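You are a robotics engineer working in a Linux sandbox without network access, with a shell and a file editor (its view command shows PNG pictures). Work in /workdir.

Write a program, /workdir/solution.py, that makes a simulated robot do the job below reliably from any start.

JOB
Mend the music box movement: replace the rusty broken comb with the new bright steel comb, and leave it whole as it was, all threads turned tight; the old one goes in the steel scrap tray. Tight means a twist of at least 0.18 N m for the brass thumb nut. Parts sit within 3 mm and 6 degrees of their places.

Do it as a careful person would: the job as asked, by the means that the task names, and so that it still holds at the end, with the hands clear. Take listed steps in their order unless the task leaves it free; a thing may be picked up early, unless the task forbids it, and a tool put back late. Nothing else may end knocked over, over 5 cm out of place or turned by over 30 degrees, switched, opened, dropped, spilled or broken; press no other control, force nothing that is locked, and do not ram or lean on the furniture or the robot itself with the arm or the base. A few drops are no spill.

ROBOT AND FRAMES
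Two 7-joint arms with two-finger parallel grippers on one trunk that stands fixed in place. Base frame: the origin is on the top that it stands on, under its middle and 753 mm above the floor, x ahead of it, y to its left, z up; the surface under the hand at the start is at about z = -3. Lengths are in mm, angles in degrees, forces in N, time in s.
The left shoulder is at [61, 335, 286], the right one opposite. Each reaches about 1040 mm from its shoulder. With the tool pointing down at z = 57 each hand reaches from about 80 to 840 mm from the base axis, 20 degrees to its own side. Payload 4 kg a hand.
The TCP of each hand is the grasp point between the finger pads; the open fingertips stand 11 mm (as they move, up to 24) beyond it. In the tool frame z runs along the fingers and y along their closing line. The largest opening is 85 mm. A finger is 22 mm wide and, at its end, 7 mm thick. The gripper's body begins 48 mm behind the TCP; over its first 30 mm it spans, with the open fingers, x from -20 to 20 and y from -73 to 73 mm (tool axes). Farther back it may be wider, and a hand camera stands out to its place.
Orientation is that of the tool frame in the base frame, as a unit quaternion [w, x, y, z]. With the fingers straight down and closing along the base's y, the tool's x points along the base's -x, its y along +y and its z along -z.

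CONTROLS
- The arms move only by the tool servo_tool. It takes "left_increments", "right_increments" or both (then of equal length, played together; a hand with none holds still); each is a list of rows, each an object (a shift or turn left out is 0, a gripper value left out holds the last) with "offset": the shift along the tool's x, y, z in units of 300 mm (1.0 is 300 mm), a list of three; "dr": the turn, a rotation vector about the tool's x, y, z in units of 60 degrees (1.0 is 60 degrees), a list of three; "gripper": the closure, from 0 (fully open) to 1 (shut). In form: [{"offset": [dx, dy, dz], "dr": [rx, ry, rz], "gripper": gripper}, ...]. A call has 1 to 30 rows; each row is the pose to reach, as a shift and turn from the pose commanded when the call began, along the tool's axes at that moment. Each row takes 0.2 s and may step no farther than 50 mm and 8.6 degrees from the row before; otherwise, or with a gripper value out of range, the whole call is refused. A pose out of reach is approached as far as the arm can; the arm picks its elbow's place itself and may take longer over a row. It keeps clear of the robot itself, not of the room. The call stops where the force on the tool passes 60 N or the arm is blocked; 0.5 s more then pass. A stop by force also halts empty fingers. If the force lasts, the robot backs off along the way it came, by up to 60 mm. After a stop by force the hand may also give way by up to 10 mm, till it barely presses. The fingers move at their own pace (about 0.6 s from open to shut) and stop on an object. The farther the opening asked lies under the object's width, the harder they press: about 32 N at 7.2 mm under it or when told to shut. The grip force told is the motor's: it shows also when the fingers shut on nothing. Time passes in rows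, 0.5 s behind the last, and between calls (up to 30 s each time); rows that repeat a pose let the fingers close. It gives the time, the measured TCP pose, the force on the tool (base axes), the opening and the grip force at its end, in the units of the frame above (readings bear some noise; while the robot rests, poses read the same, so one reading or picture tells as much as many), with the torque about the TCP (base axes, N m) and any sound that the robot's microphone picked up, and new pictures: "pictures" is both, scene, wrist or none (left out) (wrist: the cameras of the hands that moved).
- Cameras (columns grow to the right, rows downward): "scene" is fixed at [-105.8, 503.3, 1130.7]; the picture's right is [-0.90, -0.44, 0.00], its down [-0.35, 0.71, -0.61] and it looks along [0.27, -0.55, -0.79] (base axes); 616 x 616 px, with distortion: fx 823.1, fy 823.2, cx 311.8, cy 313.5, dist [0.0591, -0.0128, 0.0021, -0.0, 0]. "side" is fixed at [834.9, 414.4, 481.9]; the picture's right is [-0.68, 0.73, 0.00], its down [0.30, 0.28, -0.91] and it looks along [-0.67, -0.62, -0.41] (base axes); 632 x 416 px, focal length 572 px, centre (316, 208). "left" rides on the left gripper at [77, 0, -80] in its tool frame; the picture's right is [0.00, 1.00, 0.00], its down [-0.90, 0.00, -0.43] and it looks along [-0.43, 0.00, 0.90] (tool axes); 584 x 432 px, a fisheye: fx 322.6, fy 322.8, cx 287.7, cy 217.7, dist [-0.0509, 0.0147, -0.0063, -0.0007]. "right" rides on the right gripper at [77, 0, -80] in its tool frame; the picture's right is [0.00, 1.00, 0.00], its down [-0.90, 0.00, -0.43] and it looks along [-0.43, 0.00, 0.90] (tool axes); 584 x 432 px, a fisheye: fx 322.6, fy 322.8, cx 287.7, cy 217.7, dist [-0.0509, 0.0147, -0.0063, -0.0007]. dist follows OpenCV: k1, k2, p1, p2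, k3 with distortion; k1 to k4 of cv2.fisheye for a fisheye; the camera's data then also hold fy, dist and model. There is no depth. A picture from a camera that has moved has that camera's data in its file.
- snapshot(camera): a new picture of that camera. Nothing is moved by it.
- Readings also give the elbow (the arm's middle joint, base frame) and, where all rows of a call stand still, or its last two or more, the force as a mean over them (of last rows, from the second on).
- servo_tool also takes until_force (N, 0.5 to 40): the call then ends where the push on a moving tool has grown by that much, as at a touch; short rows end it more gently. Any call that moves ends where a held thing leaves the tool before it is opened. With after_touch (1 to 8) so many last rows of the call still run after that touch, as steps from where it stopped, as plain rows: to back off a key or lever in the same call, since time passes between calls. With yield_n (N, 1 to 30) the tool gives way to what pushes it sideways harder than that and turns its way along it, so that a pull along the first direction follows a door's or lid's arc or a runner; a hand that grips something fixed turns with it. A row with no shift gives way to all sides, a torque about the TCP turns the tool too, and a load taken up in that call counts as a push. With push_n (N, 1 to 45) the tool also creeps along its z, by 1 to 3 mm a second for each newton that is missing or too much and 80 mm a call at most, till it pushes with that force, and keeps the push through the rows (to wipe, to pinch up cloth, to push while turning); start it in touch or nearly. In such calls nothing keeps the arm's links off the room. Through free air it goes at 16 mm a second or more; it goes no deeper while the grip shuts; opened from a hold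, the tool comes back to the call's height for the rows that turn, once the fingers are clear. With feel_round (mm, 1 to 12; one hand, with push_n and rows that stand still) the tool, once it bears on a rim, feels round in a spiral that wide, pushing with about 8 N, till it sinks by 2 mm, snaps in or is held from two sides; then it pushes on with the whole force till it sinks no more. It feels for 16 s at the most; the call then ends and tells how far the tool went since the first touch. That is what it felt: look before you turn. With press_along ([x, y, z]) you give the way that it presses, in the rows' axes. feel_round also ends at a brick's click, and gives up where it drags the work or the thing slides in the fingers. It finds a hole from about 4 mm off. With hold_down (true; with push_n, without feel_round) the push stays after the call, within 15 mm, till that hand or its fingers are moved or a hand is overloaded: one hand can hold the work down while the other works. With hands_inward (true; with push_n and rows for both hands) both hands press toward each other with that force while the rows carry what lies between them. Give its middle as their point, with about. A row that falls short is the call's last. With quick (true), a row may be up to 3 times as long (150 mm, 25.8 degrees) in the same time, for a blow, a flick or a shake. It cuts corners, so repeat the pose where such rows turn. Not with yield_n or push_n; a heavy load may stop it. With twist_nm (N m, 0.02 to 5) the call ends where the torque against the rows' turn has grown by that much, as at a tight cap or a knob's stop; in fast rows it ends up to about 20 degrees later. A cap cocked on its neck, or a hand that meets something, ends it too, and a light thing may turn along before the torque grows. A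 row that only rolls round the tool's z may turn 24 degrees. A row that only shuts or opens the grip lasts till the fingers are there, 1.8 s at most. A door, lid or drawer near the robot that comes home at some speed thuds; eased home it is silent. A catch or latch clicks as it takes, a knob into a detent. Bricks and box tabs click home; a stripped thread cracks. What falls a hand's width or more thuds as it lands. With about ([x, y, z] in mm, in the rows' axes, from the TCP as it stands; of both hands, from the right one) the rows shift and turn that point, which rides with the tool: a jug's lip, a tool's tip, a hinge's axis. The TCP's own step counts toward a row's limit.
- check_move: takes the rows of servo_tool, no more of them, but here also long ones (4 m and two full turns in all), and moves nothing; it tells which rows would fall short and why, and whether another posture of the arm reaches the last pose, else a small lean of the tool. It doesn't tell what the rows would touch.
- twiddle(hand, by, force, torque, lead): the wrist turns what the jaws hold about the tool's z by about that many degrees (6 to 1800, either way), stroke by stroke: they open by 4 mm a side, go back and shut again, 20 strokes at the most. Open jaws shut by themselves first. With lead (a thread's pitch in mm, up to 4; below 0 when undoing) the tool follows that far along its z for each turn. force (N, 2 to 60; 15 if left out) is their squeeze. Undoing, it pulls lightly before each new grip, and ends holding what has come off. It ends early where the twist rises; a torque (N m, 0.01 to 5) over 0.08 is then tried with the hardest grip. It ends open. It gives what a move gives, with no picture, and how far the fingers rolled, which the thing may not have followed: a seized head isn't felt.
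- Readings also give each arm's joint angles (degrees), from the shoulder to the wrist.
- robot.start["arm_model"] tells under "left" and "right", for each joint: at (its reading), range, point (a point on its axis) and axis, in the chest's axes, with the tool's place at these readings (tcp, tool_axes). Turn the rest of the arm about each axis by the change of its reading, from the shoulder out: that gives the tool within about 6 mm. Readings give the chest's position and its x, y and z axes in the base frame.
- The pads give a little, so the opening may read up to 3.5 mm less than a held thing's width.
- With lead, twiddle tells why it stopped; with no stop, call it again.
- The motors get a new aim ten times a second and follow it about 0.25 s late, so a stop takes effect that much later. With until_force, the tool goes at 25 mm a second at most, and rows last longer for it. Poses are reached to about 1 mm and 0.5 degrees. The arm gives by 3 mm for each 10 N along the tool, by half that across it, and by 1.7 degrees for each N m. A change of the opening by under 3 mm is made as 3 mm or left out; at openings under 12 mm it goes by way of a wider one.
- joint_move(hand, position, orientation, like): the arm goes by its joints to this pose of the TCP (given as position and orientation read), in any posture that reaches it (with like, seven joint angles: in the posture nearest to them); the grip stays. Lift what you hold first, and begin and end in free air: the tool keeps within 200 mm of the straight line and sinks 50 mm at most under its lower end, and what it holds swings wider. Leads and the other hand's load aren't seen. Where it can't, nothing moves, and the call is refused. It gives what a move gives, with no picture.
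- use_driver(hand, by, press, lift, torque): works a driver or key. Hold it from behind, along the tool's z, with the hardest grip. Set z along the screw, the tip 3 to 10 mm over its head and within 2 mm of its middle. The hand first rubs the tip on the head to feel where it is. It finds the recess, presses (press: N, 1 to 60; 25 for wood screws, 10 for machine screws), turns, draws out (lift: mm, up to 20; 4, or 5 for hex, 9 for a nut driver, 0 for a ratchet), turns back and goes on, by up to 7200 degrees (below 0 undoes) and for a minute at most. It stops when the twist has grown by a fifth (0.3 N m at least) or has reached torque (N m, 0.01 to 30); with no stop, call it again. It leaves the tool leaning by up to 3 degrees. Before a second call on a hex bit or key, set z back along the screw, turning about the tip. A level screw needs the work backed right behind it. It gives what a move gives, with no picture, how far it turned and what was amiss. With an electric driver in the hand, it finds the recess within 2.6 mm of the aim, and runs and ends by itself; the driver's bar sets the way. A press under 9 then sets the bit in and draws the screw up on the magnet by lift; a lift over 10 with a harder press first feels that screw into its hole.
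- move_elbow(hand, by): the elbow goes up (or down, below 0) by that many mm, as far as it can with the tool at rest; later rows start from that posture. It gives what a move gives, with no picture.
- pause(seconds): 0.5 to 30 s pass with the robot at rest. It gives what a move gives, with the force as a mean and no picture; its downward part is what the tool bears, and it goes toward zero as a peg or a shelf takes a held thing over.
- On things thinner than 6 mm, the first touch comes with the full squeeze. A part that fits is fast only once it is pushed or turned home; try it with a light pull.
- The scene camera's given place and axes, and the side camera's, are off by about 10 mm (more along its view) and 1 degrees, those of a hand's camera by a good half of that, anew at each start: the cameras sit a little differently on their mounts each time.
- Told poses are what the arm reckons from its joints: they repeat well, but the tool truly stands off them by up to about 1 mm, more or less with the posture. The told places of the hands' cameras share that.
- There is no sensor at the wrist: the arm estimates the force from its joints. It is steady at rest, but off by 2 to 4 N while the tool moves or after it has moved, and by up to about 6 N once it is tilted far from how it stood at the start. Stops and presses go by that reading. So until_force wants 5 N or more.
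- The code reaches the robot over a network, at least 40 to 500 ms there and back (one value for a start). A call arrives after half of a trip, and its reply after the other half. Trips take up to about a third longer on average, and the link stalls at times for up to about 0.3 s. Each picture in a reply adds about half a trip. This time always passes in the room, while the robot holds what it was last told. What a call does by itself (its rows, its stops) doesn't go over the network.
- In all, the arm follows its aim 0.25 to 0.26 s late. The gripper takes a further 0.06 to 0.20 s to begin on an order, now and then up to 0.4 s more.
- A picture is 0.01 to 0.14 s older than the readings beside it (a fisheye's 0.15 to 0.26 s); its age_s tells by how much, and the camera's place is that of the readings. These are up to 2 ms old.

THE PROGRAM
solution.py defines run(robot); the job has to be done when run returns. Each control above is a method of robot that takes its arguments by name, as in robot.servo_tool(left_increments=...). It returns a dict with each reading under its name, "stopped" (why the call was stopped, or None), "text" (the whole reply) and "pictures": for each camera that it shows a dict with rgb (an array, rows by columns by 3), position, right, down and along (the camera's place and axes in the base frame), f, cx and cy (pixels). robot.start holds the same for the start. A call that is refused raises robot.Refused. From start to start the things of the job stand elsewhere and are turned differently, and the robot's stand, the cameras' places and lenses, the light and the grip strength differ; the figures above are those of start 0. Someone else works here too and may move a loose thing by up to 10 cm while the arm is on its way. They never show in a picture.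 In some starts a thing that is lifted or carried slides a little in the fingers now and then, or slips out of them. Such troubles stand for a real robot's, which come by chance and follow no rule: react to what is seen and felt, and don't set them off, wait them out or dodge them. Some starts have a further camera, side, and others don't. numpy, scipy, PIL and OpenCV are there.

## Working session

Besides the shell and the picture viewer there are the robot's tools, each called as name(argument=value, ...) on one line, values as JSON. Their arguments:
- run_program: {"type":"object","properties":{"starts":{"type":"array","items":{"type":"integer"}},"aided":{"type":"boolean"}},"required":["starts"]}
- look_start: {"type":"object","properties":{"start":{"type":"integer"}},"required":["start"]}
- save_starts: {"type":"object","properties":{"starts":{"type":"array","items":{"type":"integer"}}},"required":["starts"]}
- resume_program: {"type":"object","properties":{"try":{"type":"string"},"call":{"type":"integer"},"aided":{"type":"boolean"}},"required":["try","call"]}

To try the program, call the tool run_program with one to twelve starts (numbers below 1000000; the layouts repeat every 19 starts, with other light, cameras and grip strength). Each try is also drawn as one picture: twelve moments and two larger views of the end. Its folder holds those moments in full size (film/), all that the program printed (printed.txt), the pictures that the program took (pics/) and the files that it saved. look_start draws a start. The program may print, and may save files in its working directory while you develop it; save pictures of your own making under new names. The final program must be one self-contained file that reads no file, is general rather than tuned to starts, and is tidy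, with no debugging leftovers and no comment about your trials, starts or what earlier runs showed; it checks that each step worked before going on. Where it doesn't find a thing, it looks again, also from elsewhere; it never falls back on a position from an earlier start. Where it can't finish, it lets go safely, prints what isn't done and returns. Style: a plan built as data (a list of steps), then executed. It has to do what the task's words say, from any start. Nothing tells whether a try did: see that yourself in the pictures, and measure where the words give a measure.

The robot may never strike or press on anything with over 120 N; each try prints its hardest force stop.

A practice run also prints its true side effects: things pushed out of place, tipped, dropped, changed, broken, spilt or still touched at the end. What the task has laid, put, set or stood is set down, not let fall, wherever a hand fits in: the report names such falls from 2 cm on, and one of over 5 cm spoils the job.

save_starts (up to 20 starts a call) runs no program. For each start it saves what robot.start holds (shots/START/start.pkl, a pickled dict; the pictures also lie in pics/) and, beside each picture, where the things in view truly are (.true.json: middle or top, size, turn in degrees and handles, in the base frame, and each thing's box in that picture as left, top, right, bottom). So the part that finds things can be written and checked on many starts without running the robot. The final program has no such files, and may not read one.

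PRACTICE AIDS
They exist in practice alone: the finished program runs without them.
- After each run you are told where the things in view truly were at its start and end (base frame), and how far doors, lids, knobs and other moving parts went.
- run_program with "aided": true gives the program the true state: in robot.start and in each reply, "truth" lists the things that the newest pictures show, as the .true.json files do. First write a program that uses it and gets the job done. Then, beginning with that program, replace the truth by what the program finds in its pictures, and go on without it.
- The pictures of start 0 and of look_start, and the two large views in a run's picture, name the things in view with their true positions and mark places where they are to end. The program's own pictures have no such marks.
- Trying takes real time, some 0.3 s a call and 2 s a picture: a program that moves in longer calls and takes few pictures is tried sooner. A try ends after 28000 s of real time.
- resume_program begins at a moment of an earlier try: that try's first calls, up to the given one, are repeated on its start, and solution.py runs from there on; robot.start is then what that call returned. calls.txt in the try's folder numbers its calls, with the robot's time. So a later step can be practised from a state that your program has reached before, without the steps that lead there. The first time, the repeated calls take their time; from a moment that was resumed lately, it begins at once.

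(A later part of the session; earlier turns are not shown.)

run_program(starts=[3,7,8,10,12,17], aided=true)

```text
start 3: the program ran to its end; ended at 64 s after 49 calls; force stops 0; side effects: none; picture: runs/008_start3/film.png
truly, at the start (base frame, mm): music box movement middle [273.0, -13.0, 39.0], turned -95.0 degrees; bright steel comb middle [194.0, 235.0, 8.0], turned -15.0 degrees; black clamp bar middle [243.0, -10.0, 57.0], turned -95.0 degrees; brass thumb nut middle [243.0, -10.0, 69.0], turned -95.0 degrees; rusty broken comb middle [256.0, -11.0, 48.0], turned -95.0 degrees; steel scrap tray top [235.0, -200.0, 6.0], turned -95.0 degrees; music box movement leaflet middle [492.0, 24.0, 127.0], turned -94.0 degrees; yellow model bakery middle [655.0, -210.0, 64.0], turned 85.0 degrees; blue model chapel middle [645.0, -323.0, 76.0], turned 85.0 degrees; red model lodge middle [685.0, 113.0, 66.0], turned 85.0 degrees; green model mill middle [695.0, 225.0, 69.0], turned 85.0 degrees; red project board middle [273.0, -13.0, -2.0], turned -95.0 degrees; black light hub middle [670.0, -49.0, 28.0], turned 85.0 degrees; steel scrap tray middle [235.0, -200.0, 11.0], turned -95.0 degrees; white plug middle [749.0, -261.0, 9.0], turned 85.0 degrees
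truly, at the end (base frame, mm): music box movement middle [272.0, -11.0, 39.0], turned -96.0 degrees; bright steel comb middle [194.0, 235.0, 8.0], turned -15.0 degrees; black clamp bar middle [242.0, -8.0, 57.0], turned -96.0 degrees; brass thumb nut middle [242.0, -8.0, 69.0], turned -103.0 degrees; rusty broken comb middle [256.0, -9.0, 47.0], turned -96.0 degrees; steel scrap tray top [235.0, -200.0, 6.0], turned -95.0 degrees; red project board middle [273.0, -13.0, -2.0], turned -95.0 degrees; steel scrap tray middle [235.0, -200.0, 11.0], turned -95.0 degrees; music box movement leaflet middle [492.0, 24.0, 127.0], turned -94.0 degrees; black light hub middle [670.0, -49.0, 28.0], turned 85.0 degrees
k[243, -10, 57]/-95/0 brass[243, -10, 69]/-100/0 rusty[256, -11, 47]/-95/0

hard e[-0.2 -0.2 -0.5] t 53.7 [242.8, -10.2, 87.5] [  -0.2   -0.  -115.1] F [1.5, 0.9, 0.4] T [-0.06, 0.09, 0.04] w 26.1 33.8 J [ 66  28   8 119  -7  34  12] None
       music[273, -13, 39]/-95/0 bright[194, 235, 8]/-15/16 black[243, -10, 57]/-95/0 brass[243, -10, 69]/-100/0 rusty[256, -11, 47]/-95/0

hard e[-0.1 -0.1 -0.4] t 54.7 [242.9, -10.1, 87.6] [  -0.1    0.1 -119.7] F [-0.4, 0.8, -0.7] T [-0.04, -0.15, -0.04] w 25.2 34.1 J [ 67  28   9 119  -8  34   8] None
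       music[273, -13, 39]/-95/0 bright[194, 235, 8]/-15/16 black[243, -10, 57]/-95/0 brass[243, -10, 69]/-100/0 rusty[256, -11, 47]/-95/0

hard e[-0.1  0.1 -0.4] t 55.7 [242.9, -9.9, 87.6] [  -0.1    0.1 -124.5] F [-0.9, 0.2, -1.1] T [0.12, -0.13, 0.29] w 24.9 33.9 J [ 68  28  10 119  -9  34   4] None
       music[273, -13, 39]/-95/0 bright[194, 235, 8]/-15/16 black[243, -10, 57]/-95/0 brass[243, -10, 69]/-102/0 rusty[256, -11, 47]/-95/0

drag e[-0.3 -2.4 -0.4] t 57.1 [242.7, -9.4, 87.6] [  -0.2   -0.  -125. ] F [-0.1, -4.2, 0.6] T [0.02, 0.03, 0.03] w 24.9 33.4 J [ 68  28  10 119  -9  34   4] None
       music[272, -12, 39]/-95/0 bright[194, 235, 8]/-15/16 black[243, -10, 57]/-95/0 brass[242, -9, 69]/-102/0 rusty[256, -11, 47]/-95/0
drag e[-0.6 -3.7 -0.3] t 58.5 [242.4, -7.7, 87.7] [  -0.    -0.3 -125.3] F [-0.1, -4.9, 0.9] T [0.01, 0.05, -0.12] w 24.9 34.2 J [ 68  28  11 119  -9  35   3] None
       music[272, -11, 39]/-96/0 bright[194, 235, 8]/-15/16 black[242, -8, 57]/-96/0 brass[242, -8, 69]/-103/0 rusty[256, -9, 47]/-96/0
drag e[-0.6 -0.6 -0.3] t 59.9 [242.4, -7.6, 87.7] [  -0.    -0.3 -125.2] F [-1.7, -1.5, 0.3] T [-0.1, 0.09, -0.16] w 24.9 33.8 J [ 68  28  10 119  -9  34   3] None
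       music[272, -11, 39]/-96/0 bright[194, 235, 8]/-15/16 black[242, -8, 57]/-96/0 brass[242, -8, 69]/-103/0 rusty[256, -9, 47]/-96/0
drag e[-0.5  1.9 -0.3] t 61.3 [242.5, -8.1, 87.7] [  -0.1    0.1 -125. ] F [-0.8, 4.2, -0.3] T [-0.24, 0.19, -0.1] w 24.9 33.7 J [ 68  28  10 119  -9  34   4] None
       music[272, -11, 39]/-96/0 bright[194, 235, 8]/-15/16 black[242, -8, 57]/-96/0 brass[242, -8, 69]/-103/0 rusty[256, -9, 47]/-96/0
grip 40 t 62.7 [242.6, -8.0, 87.7] [  -0.1    0.1 -125. ] F [1.4, 0.3, 0.1] T [-0.08, 0.25, 0.0] w 39.9 0.0 J [ 68  28  10 119  -9  34   4] None
go e[-0.7 -0.4  0.7] t 63.7 [242.3, -10.4, 138.7] [  -0.2    0.2 -124.9] F [0.2, -0.1, -0.6] T [0.15, -0.06, -0.13] w 39.9 0.0 J [ 69  21  12 116  -6  43   1] None

start 7: the program ran to its end; ended at 61 s after 49 calls; force stops 0; side effects: none; picture: runs/008_start7/film.png
truly, at the start (base frame, mm): music box movement middle [218.0, -5.0, 38.0], turned -105.0 degrees; bright steel comb middle [151.0, 171.0, 4.0], turned -170.0 degrees; black clamp bar middle [189.0, 2.0, 57.0], turned -105.0 degrees; brass thumb nut middle [189.0, 2.0, 69.0], turned -105.0 degrees; rusty broken comb middle [202.0, -1.0, 47.0], turned -105.0 degrees; steel scrap tray top [150.0, -184.0, 5.0], turned -105.0 degrees; music box movement leaflet middle [430.0, -69.0, 126.0], turned -104.0 degrees; yellow model bakery middle [563.0, -263.0, 63.0], turned 75.0 degrees; red model lodge middle [645.0, 51.0, 66.0], turned 75.0 degrees; black light hub middle [604.0, -106.0, 27.0], turned 75.0 degrees; green model mill middle [673.0, 160.0, 68.0], turned 75.0 degrees; blue model chapel middle [535.0, -372.0, 75.0], turned 75.0 degrees; red project board middle [218.0, -5.0, -3.0], turned -105.0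 degrees; brown project board middle [706.0, -132.0, 12.0], turned 75.0 degrees; steel scrap tray middle [150.0, -184.0, 10.0], turned -105.0 degrees
truly, at the end (base frame, mm): music box movement middle [218.0, -4.0, 38.0], turned -105.0 degrees; bright steel comb middle [151.0, 171.0, 4.0], turned -170.0 degrees; black clamp bar middle [189.0, 4.0, 57.0], turned -105.0 degrees; brass thumb nut middle [189.0, 4.0, 69.0], turned -112.0 degrees; rusty broken comb middle [203.0, 1.0, 47.0], turned -105.0 degrees; steel scrap tray top [151.0, -184.0, 5.0], turned -105.0 degrees; red project board middle [218.0, -5.0, -3.0], turned -105.0 degrees; steel scrap tray middle [151.0, -184.0, 10.0], turned -105.0 degrees; music box movement leaflet middle [430.0, -69.0, 126.0], turned -104.0 degrees; cabin roof middle [109.0, -253.0, -173.0], turned 165.0 degrees; black light hub middle [604.0, -106.0, 27.0], turned 75.0 degrees
, 4]/-170/13 black[189, 2, 57]/-105/0 brass[189, 2, 69]/-108/0 rusty[202, -1, 47]/-105/0

hard e[-0.4  0.  -0.6] t 50.4 [188.6, 2.0, 86.4] [   0.2   -0.1 -124.9] F [-2.8, 0.2, 0.4] T [0.01, 0.08, -0.13] w 25.7 39.3 J [ 73  27   6 121  -5  33  -9] None
       music[218, -5, 38]/-105/0 bright[151, 171, 4]/-170/13 black[189, 2, 57]/-105/0 brass[189, 2, 69]/-108/0 rusty[202, -1, 47]/-105/0

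hard e[-0.3  0.1 -0.6] t 51.7 [188.7, 2.1, 86.4] [  -0.1    0.  -129.6] F [-2.7, 1.5, 0.4] T [0.07, 0.12, 0.12] w 25.0 39.7 J [ 74  26   7 122  -6  32 -12] None
       music[218, -5, 38]/-105/0 bright[151, 171, 4]/-170/13 black[189, 2, 57]/-105/0 brass[189, 2, 69]/-108/0 rusty[202, -1, 47]/-105/0

hard e[-0.3  0.2 -0.6] t 52.8 [188.7, 2.2, 86.4] [  -0.2    0.2 -134.2] F [-2.5, 2.1, -0.2] T [-0.04, 0.07, 0.4] w 25.0 39.6 J [ 75  26   8 122  -7  32 -16] None
       music[218, -5, 38]/-105/0 bright[151, 171, 4]/-170/13 black[189, 2, 57]/-105/0 brass[189, 2, 69]/-111/0 rusty[202, -1, 47]/-105/0

drag e[-0.2 -1.8 -0.2] t 54.2 [188.8, 3.2, 86.8] [  -0.1    0.  -134.8] F [-2.0, -3.2, 1.4] T [-0.09, -0.04, 0.15] w 25.0 39.9 J [ 75  27   8 121  -7  32 -16] None
       music[218, -5, 38]/-105/0 bright[151, 171, 4]/-170/13 black[189, 3, 57]/-105/0 brass[189, 3, 69]/-112/0 rusty[202, 0, 47]/-105/0
drag e[ 0.3 -3.4 -0.4] t 55.6 [189.3, 4.6, 86.6] [  -0.1   -0.1 -135.1] F [-1.9, -4.0, 1.5] T [0.03, -0.22, -0.06] w 25.0 39.5 J [ 75  27   8 121  -7  33 -16] None
       music[218, -3, 38]/-105/0 bright[151, 171, 4]/-170/13 black[190, 5, 57]/-105/0 brass[189, 5, 69]/-112/0 rusty[203, 1, 47]/-105/0
drag e[ 0.4 -0.4 -0.4] t 57.1 [189.4, 4.6, 86.6] [  -0.1   -0.1 -135.1] F [-0.9, 1.0, 0.1] T [-0.13, -0.13, -0.09] w 25.0 40.2 J [ 75  27   8 121  -7  33 -16] None
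       music[218, -3, 38]/-105/0 bright[151, 171, 4]/-170/13 black[190, 5, 57]/-105/0 brass[189, 5, 69]/-112/0 rusty[203, 1, 47]/-105/0
drag e[ 0.3  2.1 -0.4] t 58.5 [189.3, 4.1, 86.6] [  -0.2    0.2 -134.9] F [-0.7, 5.1, -0.2] T [-0.09, -0.05, -0.05] w 25.0 40.4 J [ 75  27   8 121  -7  32 -16] None
       music[218, -4, 38]/-105/0 bright[151, 171, 4]/-170/13 black[189, 4, 57]/-105/0 brass[189, 4, 69]/-112/0 rusty[203, 1, 47]/-105/0
grip 40 t 59.9 [189.3, 4.1, 86.6] [  -0.2    0.2 -134.9] F [-0.6, 0.9, -0.2] T [-0.04, -0.14, -0.01] w 39.8 0.0 J [ 75  27   8 121  -7  32 -16] None
go e[ 0.4 -0.2 -0.1] t 61.0 [189.4, 1.8, 136.9] [  -0.2    0.2 -134.9] F [-1.6, 1.0, 0.2] T [-0.04, -0.16, 0.03] w 39.8 0.0 J [ 76  20   9 118  -5  42 -18] None

start 8: the program ran to its end; ended at 60 s after 49 calls; force stops 0; side effects: none; picture: runs/008_start8/film.png
truly, at the start (base frame, mm): music box movement middle [289.0, 10.0, 38.0], turned -85.0 degrees; bright steel comb middle [156.0, 179.0, 1.0], turned 66.0 degrees; black clamp bar middle [259.0, 7.0, 56.0], turned -85.0 degrees; brass thumb nut middle [259.0, 7.0, 68.0], turned -85.0 degrees; rusty broken comb middle [272.0, 8.0, 46.0], turned -85.0 degrees; steel scrap tray top [286.0, -181.0, 5.0], turned -85.0 degrees; music box movement leaflet middle [512.0, 0.0, 125.0], turned -85.0 degrees; blue model chapel middle [711.0, -227.0, 74.0], turned 95.0 degrees; yellow model bakery middle [701.0, -114.0, 62.0], turned 95.0 degrees; steel scrap tray middle [286.0, -181.0, 10.0], turned -85.0 degrees; red model lodge middle [671.0, 208.0, 65.0], turned 95.0 degrees; green model mill middle [660.0, 321.0, 67.0], turned 95.0 degrees; black light hub middle [686.0, 47.0, 27.0], turned 95.0 degrees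; red project board middle [289.0, 10.0, -3.0], turned -85.0 degrees
truly, at the end (base frame, mm): music box movement middle [289.0, 9.0, 38.0], turned -86.0 degrees; bright steel comb middle [156.0, 179.0, 1.0], turned 66.0 degrees; black clamp bar middle [259.0, 7.0, 56.0], turned -86.0 degrees; brass thumb nut middle [259.0, 7.0, 68.0], turned -93.0 degrees; rusty broken comb middle [273.0, 8.0, 46.0], turned -86.0 degrees; steel scrap tray top [286.0, -181.0, 5.0], turned -85.0 degrees; red project board middle [289.0, 10.0, -3.0], turned -85.0 degrees; steel scrap tray middle [286.0, -181.0, 10.0], turned -85.0 degrees; music box movement leaflet middle [512.0, 0.0, 125.0], turned -85.0 degrees; green model mill middle [660.0, 321.0, 67.0], turned 95.0 degrees; black light hub middle [686.0, 47.0, 27.0], turned 95.0 degrees
, 10, 38]/-85/0 bright[156, 179, 1]/66/19 black[259, 7, 56]/-85/0 brass[259, 7, 68]/-88/0 rusty[273, 8, 46]/-85/0

hard e[-0.3  0.4 -1.5] t 48.5 [258.7, 7.4, 85.5] [  -0.1   -0.1 -105. ] F [-3.2, -0.6, 0.0] T [-0.12, -0.17, -0.27] w 25.5 44.7 J [ 71  30  16 115 -13  37  29] None
       music[289, 10, 38]/-85/0 bright[156, 179, 1]/66/19 black[259, 7, 56]/-85/0 brass[259, 7, 68]/-88/0 rusty[273, 8, 46]/-85/0

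hard e[-0.1  0.5 -1.6] t 50.2 [258.9, 7.5, 85.4] [  -0.1   -0.1 -110. ] F [-2.7, 2.1, 0.0] T [-0.05, -0.19, -0.06] w 24.9 45.3 J [ 72  30  17 115 -14  37  25] None
       music[289, 10, 38]/-85/0 bright[156, 179, 1]/66/19 black[259, 7, 56]/-85/0 brass[259, 7, 68]/-88/0 rusty[273, 8, 46]/-85/0

hard e[ 0.1  0.  -1.5] t 52.0 [259.1, 7.0, 85.5] [  -0.1   -0.1 -114.9] F [-1.2, 0.5, -2.0] T [-0.24, -0.34, 0.09] w 24.9 45.1 J [ 72  30  18 115 -15  37  21] None
       music[289, 9, 38]/-86/0 bright[156, 179, 1]/66/19 black[259, 7, 56]/-86/0 brass[259, 7, 68]/-92/0 rusty[273, 8, 46]/-86/0

drag e[ 0.2 -0.1 -1.3] t 53.3 [259.2, 9.9, 85.7] [  -0.1   -0.1 -115. ] F [-0.6, -0.1, -4.5] T [-0.04, -0.14, -0.07] w 24.9 44.0 J [ 72  31  18 115 -15  37  21] None
       music[289, 12, 38]/-86/0 bright[156, 179, 1]/66/19 black[259, 10, 56]/-86/0 brass[259, 10, 68]/-93/0 rusty[273, 11, 46]/-86/0
drag e[ 0.3  0.7 -1. ] t 54.6 [259.3, 13.7, 86.0] [  -0.2   -0.1 -115. ] F [-0.1, -0.1, -4.9] T [0.09, -0.01, -0.09] w 24.9 44.8 J [ 73  31  18 114 -15  38  20] None
       music[289, 15, 38]/-86/0 bright[156, 179, 1]/66/19 black[260, 13, 57]/-86/0 brass[260, 13, 69]/-93/0 rusty[273, 14, 46]/-86/0
drag e[ 0.  -0.1 -0.9] t 56.0 [259.0, 9.9, 86.1] [  -0.2   -0.1 -115. ] F [-1.1, -0.8, -1.7] T [-0.19, -0.22, -0.07] w 24.9 44.5 J [ 72  30  18 115 -15  37  21] None
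       music[289, 11, 38]/-86/0 bright[156, 179, 1]/66/19 black[259, 10, 57]/-86/0 brass[259, 10, 69]/-93/0 rusty[273, 10, 47]/-86/0
drag e[ 0.2  0.4 -0.6] t 57.4 [259.2, 7.4, 86.4] [  -0.2   -0.1 -115. ] F [-0.5, -1.1, -4.4] T [0.16, -0.06, -0.18] w 24.9 45.2 J [ 72  30  18 115 -15  37  21] None
       music[289, 9, 38]/-86/0 bright[156, 179, 1]/66/19 black[259, 7, 57]/-86/0 brass[259, 7, 69]/-93/0 rusty[273, 8, 47]/-86/0
grip 40 t 59.0 [259.4, 6.6, 86.0] [   0.1   -0.1 -115. ] F [-0.5, -0.6, -0.3] T [0.07, -0.06, -0.09] w 39.5 0.0 J [ 72  30  18 115 -15  37  21] None
go e[0.2 0.2 0.2] t 60.0 [259.2, 7.2, 137.2] [   0.     0.3 -115. ] F [-0.8, 0.0, -0.5] T [-0.07, -0.19, -0.13] w 39.5 0.1 J [ 76  24  22 112 -13  45  18] None

start 10: the program ran to its end; ended at 60 s after 49 calls; force stops 0; side effects: none; picture: runs/008_start10/film.png
truly, at the start (base frame, mm): music box movement middle [293.0, 25.0, 42.0], turned -87.0 degrees; bright steel comb middle [192.0, 244.0, 11.0], turned 106.0 degrees; black clamp bar middle [263.0, 24.0, 60.0], turned -87.0 degrees; brass thumb nut middle [263.0, 24.0, 72.0], turned -87.0 degrees; rusty broken comb middle [276.0, 24.0, 51.0], turned -87.0 degrees; steel scrap tray top [283.0, -166.0, 9.0], turned -87.0 degrees; music box movement leaflet middle [509.0, 36.0, 130.0], turned -87.0 degrees; green model mill middle [681.0, 302.0, 72.0], turned 92.0 degrees; red model lodge middle [686.0, 189.0, 69.0], turned 92.0 degrees; steel scrap tray middle [283.0, -166.0, 14.0], turned -87.0 degrees; red project board middle [293.0, 25.0, 1.0], turned -87.0 degrees; blue model chapel middle [703.0, -248.0, 79.0], turned 92.0 degrees; black light hub middle [692.0, 27.0, 31.0], turned 92.0 degrees; white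 plug middle [782.0, 235.0, 12.0], turned 92.0 degrees
truly, at the end (base frame, mm): music box movement middle [292.0, 27.0, 42.0], turned -87.0 degrees; bright steel comb middle [192.0, 244.0, 11.0], turned 106.0 degrees; black clamp bar middle [263.0, 25.0, 60.0], turned -87.0 degrees; brass thumb nut middle [262.0, 25.0, 72.0], turned -95.0 degrees; rusty broken comb middle [276.0, 26.0, 50.0], turned -87.0 degrees; steel scrap tray top [283.0, -165.0, 9.0], turned -87.0 degrees; red project board middle [293.0, 25.0, 1.0], turned -87.0 degrees; steel scrap tray middle [283.0, -165.0, 14.0], turned -87.0 degrees; music box movement leaflet middle [509.0, 36.0, 130.0], turned -87.0 degrees; blue project board middle [460.0, 156.0, -193.0], turned -178.0 degrees; green model mill middle [681.0, 302.0, 72.0], turned 92.0 degrees; black light hub middle [692.0, 27.0, 31.0], turned 92.0 degrees
87/0 bright[192, 244, 11]/106/0 black[263, 24, 60]/-87/0 brass[263, 24, 72]/-95/0 rusty[277, 24, 50]/-87/0

hard e[-0.2  0.4  0.4] t 50.2 [262.8, 24.4, 91.4] [  -0.1    0.2 -106.8] F [0.1, -0.7, 0.0] T [0.24, 0.02, 0.18] w 26.5 38.5 J [ 72  31  17 112 -14  39  27] None
       music[293, 25, 42]/-87/0 bright[192, 244, 11]/106/0 black[263, 24, 60]/-87/0 brass[263, 24, 72]/-95/0 rusty[277, 24, 50]/-87/0

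hard e[-0.1  0.4  0.4] t 51.2 [262.9, 24.4, 91.4] [  -0.2    0.1 -111.8] F [-0.1, -0.4, -0.3] T [0.11, 0.05, 0.12] w 25.7 39.2 J [ 74  31  20 112 -16  39  24] None
       music[293, 25, 42]/-87/0 bright[192, 244, 11]/106/0 black[263, 24, 60]/-87/0 brass[263, 24, 72]/-95/0 rusty[277, 24, 50]/-87/0

hard e[0.  0.4 0.4] t 52.2 [263.0, 24.4, 91.4] [  -0.2    0.1 -116.4] F [-0.9, 0.1, 0.3] T [0.02, -0.01, 0.25] w 25.4 39.0 J [ 75  31  21 112 -17  40  20] None
       music[293, 25, 42]/-87/0 bright[192, 244, 11]/106/0 black[263, 24, 60]/-87/0 brass[263, 24, 72]/-95/0 rusty[277, 24, 50]/-87/0

drag e[-0.1 -2.3  0.4] t 53.6 [262.9, 24.7, 91.4] [  -0.1    0.1 -116.8] F [-0.8, -4.8, 1.9] T [0.03, -0.05, 0.1] w 25.4 38.5 J [ 75  31  21 112 -17  40  20] None
       music[293, 25, 42]/-87/0 bright[192, 244, 11]/106/0 black[263, 24, 60]/-87/0 brass[263, 24, 72]/-95/0 rusty[277, 25, 50]/-87/0
drag e[-0.1 -3.   0.6] t 55.0 [262.9, 27.0, 91.6] [   0.1   -0.3 -117.1] F [-1.5, -6.1, 1.6] T [0.17, -0.09, -0.04] w 25.4 39.0 J [ 76  32  22 111 -17  40  19] None
       music[293, 27, 42]/-87/0 bright[192, 244, 11]/106/0 black[263, 26, 60]/-87/0 brass[263, 26, 72]/-96/0 rusty[276, 27, 50]/-87/0
drag e[-0.1  0.   0.6] t 56.4 [262.9, 27.0, 91.6] [   0.1   -0.2 -117.1] F [-0.8, -0.4, 0.7] T [-0.04, -0.01, -0.14] w 25.4 38.5 J [ 76  32  21 111 -17  40  19] None
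       music[293, 27, 42]/-87/0 bright[192, 244, 11]/106/0 black[263, 26, 60]/-87/0 brass[263, 26, 72]/-95/0 rusty[276, 27, 50]/-87/0
drag e[-0.5  2.1  0.5] t 57.8 [262.5, 26.1, 91.5] [  -0.1    0.1 -116.8] F [-2.0, 2.8, 0.1] T [0.07, 0.1, 0.02] w 25.4 39.1 J [ 75  32  21 112 -17  40  20] None
       music[292, 27, 42]/-87/0 bright[192, 244, 11]/106/0 black[263, 25, 60]/-87/0 brass[262, 25, 72]/-95/0 rusty[276, 26, 50]/-87/0
grip 40 t 59.2 [262.5, 26.0, 91.5] [  -0.1    0.1 -116.8] F [-1.1, -0.9, 0.1] T [0.15, 0.01, 0.01] w 40.2 0.1 J [ 75  32  21 112 -17  40  20] None
go e[ 0.3 -0.1  0.7] t 60.2 [263.3, 23.9, 141.7] [  -0.1    0.2 -116.8] F [-0.4, -0.2, -0.6] T [0.12, 0.05, -0.07] w 40.2 0.1 J [ 77  26  23 109 -14  48  17] None

start 12: the program ran to its end; ended at 75 s after 49 calls; force stops 0; side effects: none; picture: runs/008_start12/film.png
truly, at the start (base frame, mm): music box movement middle [258.0, 15.0, 41.0], turned -75.0 degrees; bright steel comb middle [148.0, 209.0, 10.0], turned -18.0 degrees; black clamp bar middle [229.0, 8.0, 59.0], turned -75.0 degrees; brass thumb nut middle [229.0, 8.0, 71.0], turned -75.0 degrees; rusty broken comb middle [242.0, 11.0, 50.0], turned -75.0 degrees; steel scrap tray top [287.0, -173.0, 8.0], turned -75.0 degrees; music box movement leaflet middle [463.0, 96.0, 129.0], turned -75.0 degrees; steel scrap tray middle [287.0, -173.0, 13.0], turned -75.0 degrees; red model lodge middle [596.0, 298.0, 68.0], turned 105.0 degrees; blue model chapel middle [706.0, -125.0, 78.0], turned 105.0 degrees; yellow model bakery middle [678.0, -16.0, 66.0], turned 105.0 degrees; black light hub middle [637.0, 141.0, 30.0], turned 105.0 degrees; red project board middle [258.0, 15.0, 0.0], turned -75.0 degrees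; green model mill middle [568.0, 407.0, 71.0], turned 105.0 degrees; brown project board middle [739.0, 168.0, 15.0], turned 105.0 degrees
truly, at the end (base frame, mm): music box movement middle [258.0, 15.0, 41.0], turned -75.0 degrees; bright steel comb middle [148.0, 209.0, 10.0], turned -18.0 degrees; black clamp bar middle [229.0, 8.0, 59.0], turned -75.0 degrees; brass thumb nut middle [229.0, 8.0, 71.0], turned -75.0 degrees; rusty broken comb middle [242.0, 11.0, 50.0], turned -75.0 degrees; steel scrap tray top [287.0, -173.0, 8.0], turned -75.0 degrees; red project board middle [258.0, 15.0, 0.0], turned -75.0 degrees; steel scrap tray middle [287.0, -173.0, 13.0], turned -75.0 degrees; green model mill middle [568.0, 407.0, 71.0], turned 105.0 degrees; music box movement leaflet middle [463.0, 96.0, 129.0], turned -75.0 degrees
 209, 10]/-18/0 black[229, 8, 59]/-75/0 brass[229, 8, 71]/-75/0 rusty[242, 11, 50]/-75/0

hard e[-121.4  -11.5    0.3] t 62.6 [107.6, -3.5, 90.3] [  -0.     0.3 -127.5] F [-0.2, -1.5, -0.9] T [0.2, 0.01, 0.17] w 0.0 33.5 J [108  26  35 127 -27  34   0] None
       music[258, 15, 41]/-75/0 bright[148, 209, 10]/-18/0 black[229, 8, 59]/-75/0 brass[229, 8, 71]/-75/0 rusty[242, 11, 50]/-75/0

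hard e[-121.2  -11.5    0.3] t 63.9 [107.8, -3.5, 90.3] [  -0.     0.3 -132.4] F [0.2, -0.4, -0.3] T [0.14, 0.16, 0.11] w 0.0 33.4 J [109  27  37 127 -28  34  -4] None
       music[258, 15, 41]/-75/0 bright[148, 209, 10]/-18/0 black[229, 8, 59]/-75/0 brass[229, 8, 71]/-75/0 rusty[242, 11, 50]/-75/0

hard e[-121.2  -11.3    0.4] t 65.1 [107.8, -3.3, 90.4] [  -0.2    0.2 -137.4] F [0.6, -0.4, 0.0] T [-0.02, 0.27, 0.24] w 0.0 33.0 J [110  27  38 127 -29  35  -8] None
       music[258, 15, 41]/-75/0 bright[148, 209, 10]/-18/0 black[229, 8, 59]/-75/0 brass[229, 8, 71]/-75/0 rusty[242, 11, 50]/-75/0

drag e[-119.4  -12.4    0.3] t 66.8 [109.6, -1.4, 90.3] [  -0.2    0.2 -137.4] F [0.4, -0.6, -0.1] T [0.04, 0.19, 0.23] w 0.0 33.8 J [110  27  38 126 -29  35  -8] None
       music[258, 15, 41]/-75/0 bright[148, 209, 10]/-18/0 black[229, 8, 59]/-75/0 brass[229, 8, 71]/-75/0 rusty[242, 11, 50]/-75/0
drag e[-117.4  -13.2   -0.1] t 68.5 [111.6, 0.8, 89.9] [  -0.2    0.2 -137.4] F [0.4, -1.3, 0.3] T [0.13, 0.21, 0.19] w 0.0 33.7 J [109  27  38 126 -29  35  -8] None
       music[258, 15, 41]/-75/0 bright[148, 209, 10]/-18/0 black[229, 8, 59]/-75/0 brass[229, 8, 71]/-75/0 rusty[242, 11, 50]/-75/0
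drag e[-119.3  -12.2   -0.1] t 70.1 [109.7, -1.2, 89.9] [  -0.2    0.2 -137.4] F [1.1, -0.6, 0.4] T [0.06, 0.29, 0.18] w 0.0 33.5 J [110  27  38 126 -29  35  -8] None
       music[258, 15, 41]/-75/0 bright[148, 209, 10]/-18/0 black[229, 8, 59]/-75/0 brass[229, 8, 71]/-75/0 rusty[242, 11, 50]/-75/0
drag e[-120.9  -11.5   -0.5] t 71.8 [108.1, -3.5, 89.5] [  -0.2    0.2 -137.4] F [1.4, -0.7, 0.1] T [0.1, 0.35, 0.21] w 0.0 32.8 J [110  27  38 127 -29  34  -8] None
       music[258, 15, 41]/-75/0 bright[148, 209, 10]/-18/0 black[229, 8, 59]/-75/0 brass[229, 8, 71]/-75/0 rusty[242, 11, 50]/-75/0
grip 40 t 73.3 [108.1, -3.5, 89.4] [  -0.2    0.2 -137.4] F [1.3, -0.8, 0.2] T [0.11, 0.34, 0.22] w 40.0 0.0 J [110  27  38 127 -29  34  -8] None
go e[-121.3  -11.8    0.1] t 74.6 [107.7, -3.8, 140.1] [  -0.2    0.3 -137.4] F [0.7, 0.5, 0.2] T [-0.14, 0.18, 0.26] w 40.0 0.0 J [116  20  43 124 -20  43 -16] None

start 17: the program ran to its end; ended at 53 s after 49 calls; force stops 0; side effects: none; picture: runs/008_start17/film.png
truly, at the start (base frame, mm): music box movement middle [275.0, -58.0, 37.0], turned -100.0 degrees; bright steel comb middle [206.0, 106.0, 7.0], turned -87.0 degrees; black clamp bar middle [246.0, -53.0, 56.0], turned -100.0 degrees; brass thumb nut middle [246.0, -52.0, 68.0], turned -100.0 degrees; rusty broken comb middle [259.0, -55.0, 46.0], turned -100.0 degrees; steel scrap tray top [221.0, -241.0, 4.0], turned -100.0 degrees; blue model chapel middle [619.0, -400.0, 74.0], turned 80.0 degrees; yellow model bakery middle [639.0, -289.0, 62.0], turned 80.0 degrees; music box movement leaflet middle [493.0, -85.0, 125.0], turned -101.0 degrees; red project board middle [275.0, -58.0, -4.0], turned -100.0 degrees; white plug middle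 [707.0, -462.0, 7.0], turned 80.0 degrees; white plug middle [728.0, -348.0, 7.0], turned 80.0 degrees; steel scrap tray middle [221.0, -241.0, 9.0], turned -100.0 degrees; black light hub middle [668.0, -129.0, 26.0], turned 80.0 degrees
truly, at the end (base frame, mm): music box movement middle [275.0, -58.0, 37.0], turned -100.0 degrees; bright steel comb middle [206.0, 106.0, 7.0], turned -87.0 degrees; black clamp bar middle [246.0, -53.0, 56.0], turned -100.0 degrees; brass thumb nut middle [246.0, -52.0, 68.0], turned -100.0 degrees; rusty broken comb middle [259.0, -55.0, 46.0], turned -100.0 degrees; steel scrap tray top [221.0, -241.0, 4.0], turned -100.0 degrees; red project board middle [275.0, -58.0, -4.0], turned -100.0 degrees; steel scrap tray middle [221.0, -241.0, 9.0], turned -100.0 degrees; music box movement leaflet middle [540.0, -94.0, 125.0], turned -98.0 degrees; black light hub middle [692.0, -130.0, 26.0], turned 82.0 degrees; red model lodge middle [715.0, 30.0, 65.0], turned 82.0 degrees
53, 56]/-100/0 brass[246, -52, 68]/-100/0 rusty[259, -55, 46]/-100/0

hard e[31.8 -6.6 25.8] t 43.0 [277.8, -58.6, 111.8] [ 17.5 -10.1  98.1] F [-0.9, 1.5, -2.2] T [-0.01, -0.12, 0.11] w 0.0 31.2 J [ 81  48  72 116 -56  80 -62] None
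       music[275, -58, 37]/-100/0 bright[206, 106, 7]/-87/19 black[246, -53, 56]/-100/0 brass[246, -52, 68]/-100/0 rusty[259, -55, 46]/-100/0

hard e[31.1 -7.  25.5] t 44.0 [277.1, -59.0, 111.5] [18.5 -8.6 93.1] F [-1.8, 1.7, -2.1] T [-0.12, -0.21, 0.19] w 0.0 31.8 J [ 81  49  73 116 -56  82 -66] None
       music[275, -58, 37]/-100/0 bright[206, 106, 7]/-87/19 black[246, -53, 56]/-100/0 brass[246, -52, 68]/-100/0 rusty[259, -55, 46]/-100/0

hard e[31.2 -6.7 25.4] t 44.9 [277.2, -58.7, 111.4] [19.4 -6.9 88.1] F [-0.6, 0.8, -2.3] T [-0.02, -0.02, 0.06] w 0.0 32.1 J [ 82  50  74 115 -56  82 -71] None
       music[275, -58, 37]/-100/0 bright[206, 106, 7]/-87/19 black[246, -53, 56]/-100/0 brass[246, -52, 68]/-100/0 rusty[259, -55, 46]/-100/0

drag e[ 32.9 -12.   24.2] t 46.3 [278.9, -61.0, 110.2] [19.4 -6.9 88.1] F [-0.5, 2.0, -2.3] T [-0.22, 0.05, 0.17] w 0.0 32.1 J [ 81  50  74 116 -56  82 -71] None
       music[275, -58, 37]/-100/0 bright[206, 106, 7]/-87/19 black[246, -53, 56]/-100/0 brass[246, -52, 68]/-100/0 rusty[259, -55, 46]/-100/0
drag e[ 34.6 -17.6  24.2] t 47.8 [280.6, -63.6, 110.2] [19.3 -7.  88.1] F [-1.2, 1.1, -1.4] T [-0.16, -0.06, 0.14] w 0.0 31.9 J [ 81  50  74 116 -56  82 -70] None
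       music[275, -58, 37]/-100/0 bright[206, 106, 7]/-87/19 black[246, -53, 56]/-100/0 brass[246, -52, 68]/-100/0 rusty[259, -55, 46]/-100/0
drag e[ 33.1 -12.5  24.1] t 49.1 [279.1, -61.5, 110.1] [19.4 -6.9 88.1] F [-0.8, -0.4, -2.0] T [0.11, 0.0, 0.07] w 0.0 32.1 J [ 81  50  74 116 -56  82 -71] None
       music[275, -58, 37]/-100/0 bright[206, 106, 7]/-87/19 black[246, -53, 56]/-100/0 brass[246, -52, 68]/-100/0 rusty[259, -55, 46]/-100/0
drag e[31.5 -7.  25.2] t 50.5 [277.5, -59.0, 111.2] [19.4 -6.9 88.1] F [0.0, -0.1, -2.0] T [0.01, 0.02, 0.0] w 0.0 31.6 J [ 81  50  74 116 -56  82 -71] None
       music[275, -58, 37]/-100/0 bright[206, 106, 7]/-87/19 black[246, -53, 56]/-100/0 brass[246, -52, 68]/-100/0 rusty[259, -55, 46]/-100/0
grip 40 t 51.7 [277.5, -59.0, 111.2] [19.4 -6.9 88.1] F [-0.1, -0.1, -2.1] T [0.01, 0.02, -0.01] w 39.9 0.1 J [ 81  50  74 116 -56  82 -71] None
go e[ 47.6 -13.6  22.8] t 52.7 [293.6, -65.6, 158.8] [19.4 -6.9 88.1] F [-1.8, -0.2, -3.3] T [0.07, -0.17, -0.09] w 39.9 0.0 J [ 81  45  77 111 -51  87 -75] None
```

```bash
cd /workdir; ls runs; cat runs/*start7/printed.txt | sed -e 's/bright[^ ]* [^ ]* [^ ]* black[^ ]* [^ ]* [^ ]*//' -e 's/rusty.*//' | grep -v '^$'| cut -c1-200
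```

```text
002_start0
003_start0
004_start0
005_start0
006_start0
007_start0
008_start10
008_start12
008_start17
008_start3
008_start7
008_start8
go e[-0.5  0.3  0.4] t 1.0 [438.2, 137.3, 320.4] [-0.1  0.   0. ] F [-0.8, 0.5, 0.1] T [-0.09, -0.16, 0.05] w 85.0 0.1 J [ -1  20 -39  84  13  80 141] None
go e[0.4 0.  0. ] t 2.0 [429.3, -166.3, 320.0] [ 0.  -0.2 -0.1] F [-0.2, 0.0, -0.2] T [0.1, 0.0, -0.02] w 85.0 0.0 J [ -7  17 -41  88  12  79 144] None
go e[-0.2  0.2 -0.3] t 3.8 [269.8, 170.2, 289.7] [ 0.1 11.9  0. ] F [-1.3, 0.1, -0.3] T [-0.13, -0.25, -0.12] w 85.0 0.0 J [ -9   6 -42 107  -3  79 147] None
go e[-0.1 -1.4  0.3] t 7.0 [359.9, 428.6, 330.3] [ 0.   0.3 59.8] F [-1.7, -0.4, 0.7] T [-0.02, -0.12, -0.28] w 85.0 0.0 J [-33   2 -15 101   0  78 138] None
go e[-0.7 -0.2  0.1] t 8.8 [269.3, -110.2, 290.1] [ 0.  11.8  0.1] F [0.8, -1.3, -0.5] T [0.31, 0.14, -0.05] w 85.0 0.1 J [  0  12 -47 102   0  78 134] None
go e[-0.1  0.6 -0.6] t 10.8 [213.0, -3.9, 150.4] [ -0.1  -0.1 -14.9] F [-1.0, 0.0, 0.2] T [0.14, -0.25, 0.03] w 85.0 0.1 J [ 36  24 -38 115  20  47  80] None
elbow t 12.3 [213.1, -4.1, 150.7] [  0.1  -0.1 -14.9] F [-0.5, 0.2, 1.0] T [-0.04, -0.12, -0.06] w 85.0 0.0 J [ 43  22 -28 115  14  46  86] None
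right hand out of reach, approached as far as the arm can: row 1
go e[-0.2 -1.1 -0.2] t 13.3 [188.8, 0.9, 120.8] [  0.   -0.2 -14.9] F [-0.4, 1.3, 0.5] T [0.05, -0.01, 0.09] w 85.0 0.1 J [ 48  25 -27 118  17  40  79] None
go e[ 0.   0.4 -0.2] t 14.9 [218.0, -5.4, 120.8] [ -0.1  24.8 -14.7] F [0.1, 1.7, 0.2] T [-0.21, 0.15, 0.01] w 85.0 0.0 J [ 18  38 -41 110   0  49 111] None
go e[-0.3  0.   0.1] t 18.1 [188.7, 2.0, 121.1] [   0.     0.3 -105.2] F [0.3, 0.7, -0.3] T [0.12, 0.1, 0.1] w 85.0 0.1 J [ 68  22  -1 119   1  39   5] None
go e[-0.1 -0.3  0.1] t 21.4 [188.9, 1.7, 121.1] [ -0.    0.1 164.9] F [-1.1, 1.1, 0.3] T [-0.07, -0.17, 0.04] w 85.0 0.1 J [ 86  23  23 120 -14  40 -69] None
go e[-0.3 -0.2  0.1] t 23.8 [188.7, 1.8, 121.1] [ -0.1  -0.2 104.7] F [-1.3, 1.6, 0.9] T [-0.17, -0.08, 0.08] w 85.0 0.0 J [  99   25   40  120  -24   42 -118] None
go e[ 0.1 -0.2 -0.2] t 28.4 [189.1, 1.8, 120.8] [   0.1    0.1 -104.9] F [-0.2, 0.1, -0.3] T [0.1, 0.12, -0.07] w 85.0 0.1 J [ 68  22  -1 119   0  39   6] None
go e[-0.1 -0.4 -0.7] t 30.0 [150.9, 170.6, 120.3] [  0.2  -0.5 -89.9] F [0.6, 0.1, -0.4] T [0.0, 0.09, 0.11] w 85.0 0.1 J [76 38 -5 88  4 54  7] None
go e[-0.1  0.2 -0.3] t 31.4 [150.9, 171.2, 60.7] [ -0.1  -0.1 -79.7] F [-0.4, 0.7, 0.5] T [-0.1, -0.06, 0.04] w 85.0 0.0 J [76 44 -6 92  6 45 16] None
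go e[ 0.3 -0.8 -0.2] t 34.0 [151.3, 170.2, 60.8] [   0.1    0.1 -150. ] F [0.2, 0.2, -1.3] T [0.0, 0.07, -0.03] w 85.0 0.0 J [ 87  43  12  92 -12  46 -40] None
go e[-0.3 -0.6  0.2] t 36.4 [150.7, 170.4, 121.2] [  0.2   0.1 -89.7] F [0.1, -0.4, 0.4] T [0.12, 0.13, 0.0] w 85.0 0.0 J [78 38 -3 89  3 53  8] None
go e[ 0.3 -1.1 -0.2] t 38.2 [189.3, 0.9, 120.8] [  -0.     0.3 -104.7] F [0.1, 2.6, 0.2] T [-0.33, 0.07, -0.13] w 39.8 0.1 J [ 68  22  -1 119   0  38   6] None
go e[ 0.6  0.  -0.4] t 39.5 [189.6, 2.0, 86.6] [  -0.     0.2 -105.1] F [0.0, 1.0, 0.2] T [-0.11, -0.02, -0.03] w 39.8 0.1 J [ 68  27  -1 121   1  32   6] None
free e[ 0.1 -0.3  0.4] t 40.5 [189.1, 1.7, 87.4] [  -0.1    0.2 -110. ] F [-0.9, 1.3, 0.5] T [-0.14, -0.03, 0.02] w 39.8 0.0 J [ 69  26   0 121  -1  32   2] None
free e[ 0.4 -0.2  0.1] t 41.5 [189.4, 1.8, 87.1] [  -0.1    0.2 -115.2] F [-0.5, 1.0, -0.2] T [-0.17, 0.05, 0.08] w 39.8 0.0 J [ 71  26   4 121  -3  32   0] None
free e[ 0.4 -0.3  0. ] t 42.6 [189.4, 1.7, 87.0] [  -0.1    0.1 -119.9] F [0.1, 0.5, 0.1] T [0.05, 0.04, -0.04] w 39.8 0.1 J [ 72  26   5 122  -4  32  -4] None
free e[ 0.4 -0.2 -0.1] t 43.6 [189.4, 1.8, 86.9] [  -0.1    0.1 -124.9] F [-0.9, 0.6, -0.6] T [0.0, -0.06, -0.01] w 39.8 0.1 J [ 73  26   6 122  -6  32  -8] None
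go e[ 0.   0.  -0.1] t 44.8 [189.0, 2.0, 86.9] [  -0.     0.2 -104.9] F [0.1, 0.3, 0.2] T [-0.08, 0.12, -0.06] w 39.8 0.0 J [ 69  26   0 121   0  32   7] None
grip 0 t 46.2 [188.9, 2.0, 86.9] [  -0.     0.2 -105. ] F [-0.4, 0.4, 0.1] T [0.03, 0.17, -0.1] w 26.9 40.2 J [ 69  26   0 121   0  32   7] None
       music[218, -5, 38]/-105/0  brass[189, 2, 69]/-105/0 
hard e[-0.1 -0.2 -0.6] t 47.3 [188.9, 1.8, 86.4] [  -0.1    0.1 -109.8] F [0.5, 0.5, 0.0] T [-0.13, 0.15, 0.15] w 26.9 40.0 J [ 70  26   2 121  -2  32   3] None
       music[218, -5, 38]/-105/0  brass[189, 2, 69]/-108/0 
hard e[-0.1  0.  -0.6] t 48.3 [188.9, 2.0, 86.4] [  -0.1    0.2 -114.6] F [0.0, 0.7, 0.1] T [0.01, 0.13, 0.1] w 26.9 40.0 J [ 71  26   3 121  -3  32   0] None
       music[218, -5, 38]/-105/0  brass[189, 2, 69]/-108/0 
hard e[-0.1  0.1 -0.6] t 49.3 [188.9, 2.1, 86.4] [  -0.1    0.2 -119.7] F [0.2, 0.4, 0.2] T [0.01, 0.05, -0.03] w 26.5 39.5 J [ 72  26   4 121  -4  32  -4] None
       music[218, -5, 38]/-105/0  brass[189, 2, 69]/-108/0 
hard e[-0.4  0.  -0.6] t 50.4 [188.6, 2.0, 86.4] [   0.2   -0.1 -124.9] F [-2.8, 0.2, 0.4] T [0.01, 0.08, -0.13] w 25.7 39.3 J [ 73  27   6 121  -5  33  -9] None
       music[218, -5, 38]/-105/0  brass[189, 2, 69]/-108/0 
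hard e[-0.3  0.1 -0.6] t 51.7 [188.7, 2.1, 86.4] [  -0.1    0.  -129.6] F [-2.7, 1.5, 0.4] T [0.07, 0.12, 0.12] w 25.0 39.7 J [ 74  26   7 122  -6  32 -12] None
       music[218, -5, 38]/-105/0  brass[189, 2, 69]/-108/0 
hard e[-0.3  0.2 -0.6] t 52.8 [188.7, 2.2, 86.4] [  -0.2    0.2 -134.2] F [-2.5, 2.1, -0.2] T [-0.04, 0.07, 0.4] w 25.0 39.6 J [ 75  26   8 122  -7  32 -16] None
       music[218, -5, 38]/-105/0  brass[189, 2, 69]/-111/0 
drag e[-0.2 -1.8 -0.2] t 54.2 [188.8, 3.2, 86.8] [  -0.1    0.  -134.8] F [-2.0, -3.2, 1.4] T [-0.09, -0.04, 0.15] w 25.0 39.9 J [ 75  27   8 121  -7  32 -16] None
       music[218, -5, 38]/-105/0  brass[189, 3, 69]/-112/0 
drag e[ 0.3 -3.4 -0.4] t 55.6 [189.3, 4.6, 86.6] [  -0.1   -0.1 -135.1] F [-1.9, -4.0, 1.5] T [0.03, -0.22, -0.06] w 25.0 39.5 J [ 75  27   8 121  -7  33 -16] None
       music[218, -3, 38]/-105/0  brass[189, 5, 69]/-112/0 
drag e[ 0.4 -0.4 -0.4] t 57.1 [189.4, 4.6, 86.6] [  -0.1   -0.1 -135.1] F [-0.9, 1.0, 0.1] T [-0.13, -0.13, -0.09] w 25.0 40.2 J [ 75  27   8 121  -7  33 -16] None
       music[218, -3, 38]/-105/0  brass[189, 5, 69]/-112/0 
drag e[ 0.3  2.1 -0.4] t 58.5 [189.3, 4.1, 86.6] [  -0.2    0.2 -134.9] F [-0.7, 5.1, -0.2] T [-0.09, -0.05, -0.05] w 25.0 40.4 J [ 75  27   8 121  -7  32 -16] None
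       music[218, -4, 38]/-105/0  brass[189, 4, 69]/-112/0 
grip 40 t 59.9 [189.3, 4.1, 86.6] [  -0.2    0.2 -134.9] F [-0.6, 0.9, -0.2] T [-0.04, -0.14, -0.01] w 39.8 0.0 J [ 75  27   8 121  -7  32 -16] None
go e[ 0.4 -0.2 -0.1] t 61.0 [189.4, 1.8, 136.9] [  -0.2    0.2 -134.9] F [-1.6, 1.0, 0.2] T [-0.04, -0.16, 0.03] w 39.8 0.0 J [ 76  20   9 118  -5  42 -18] None
```

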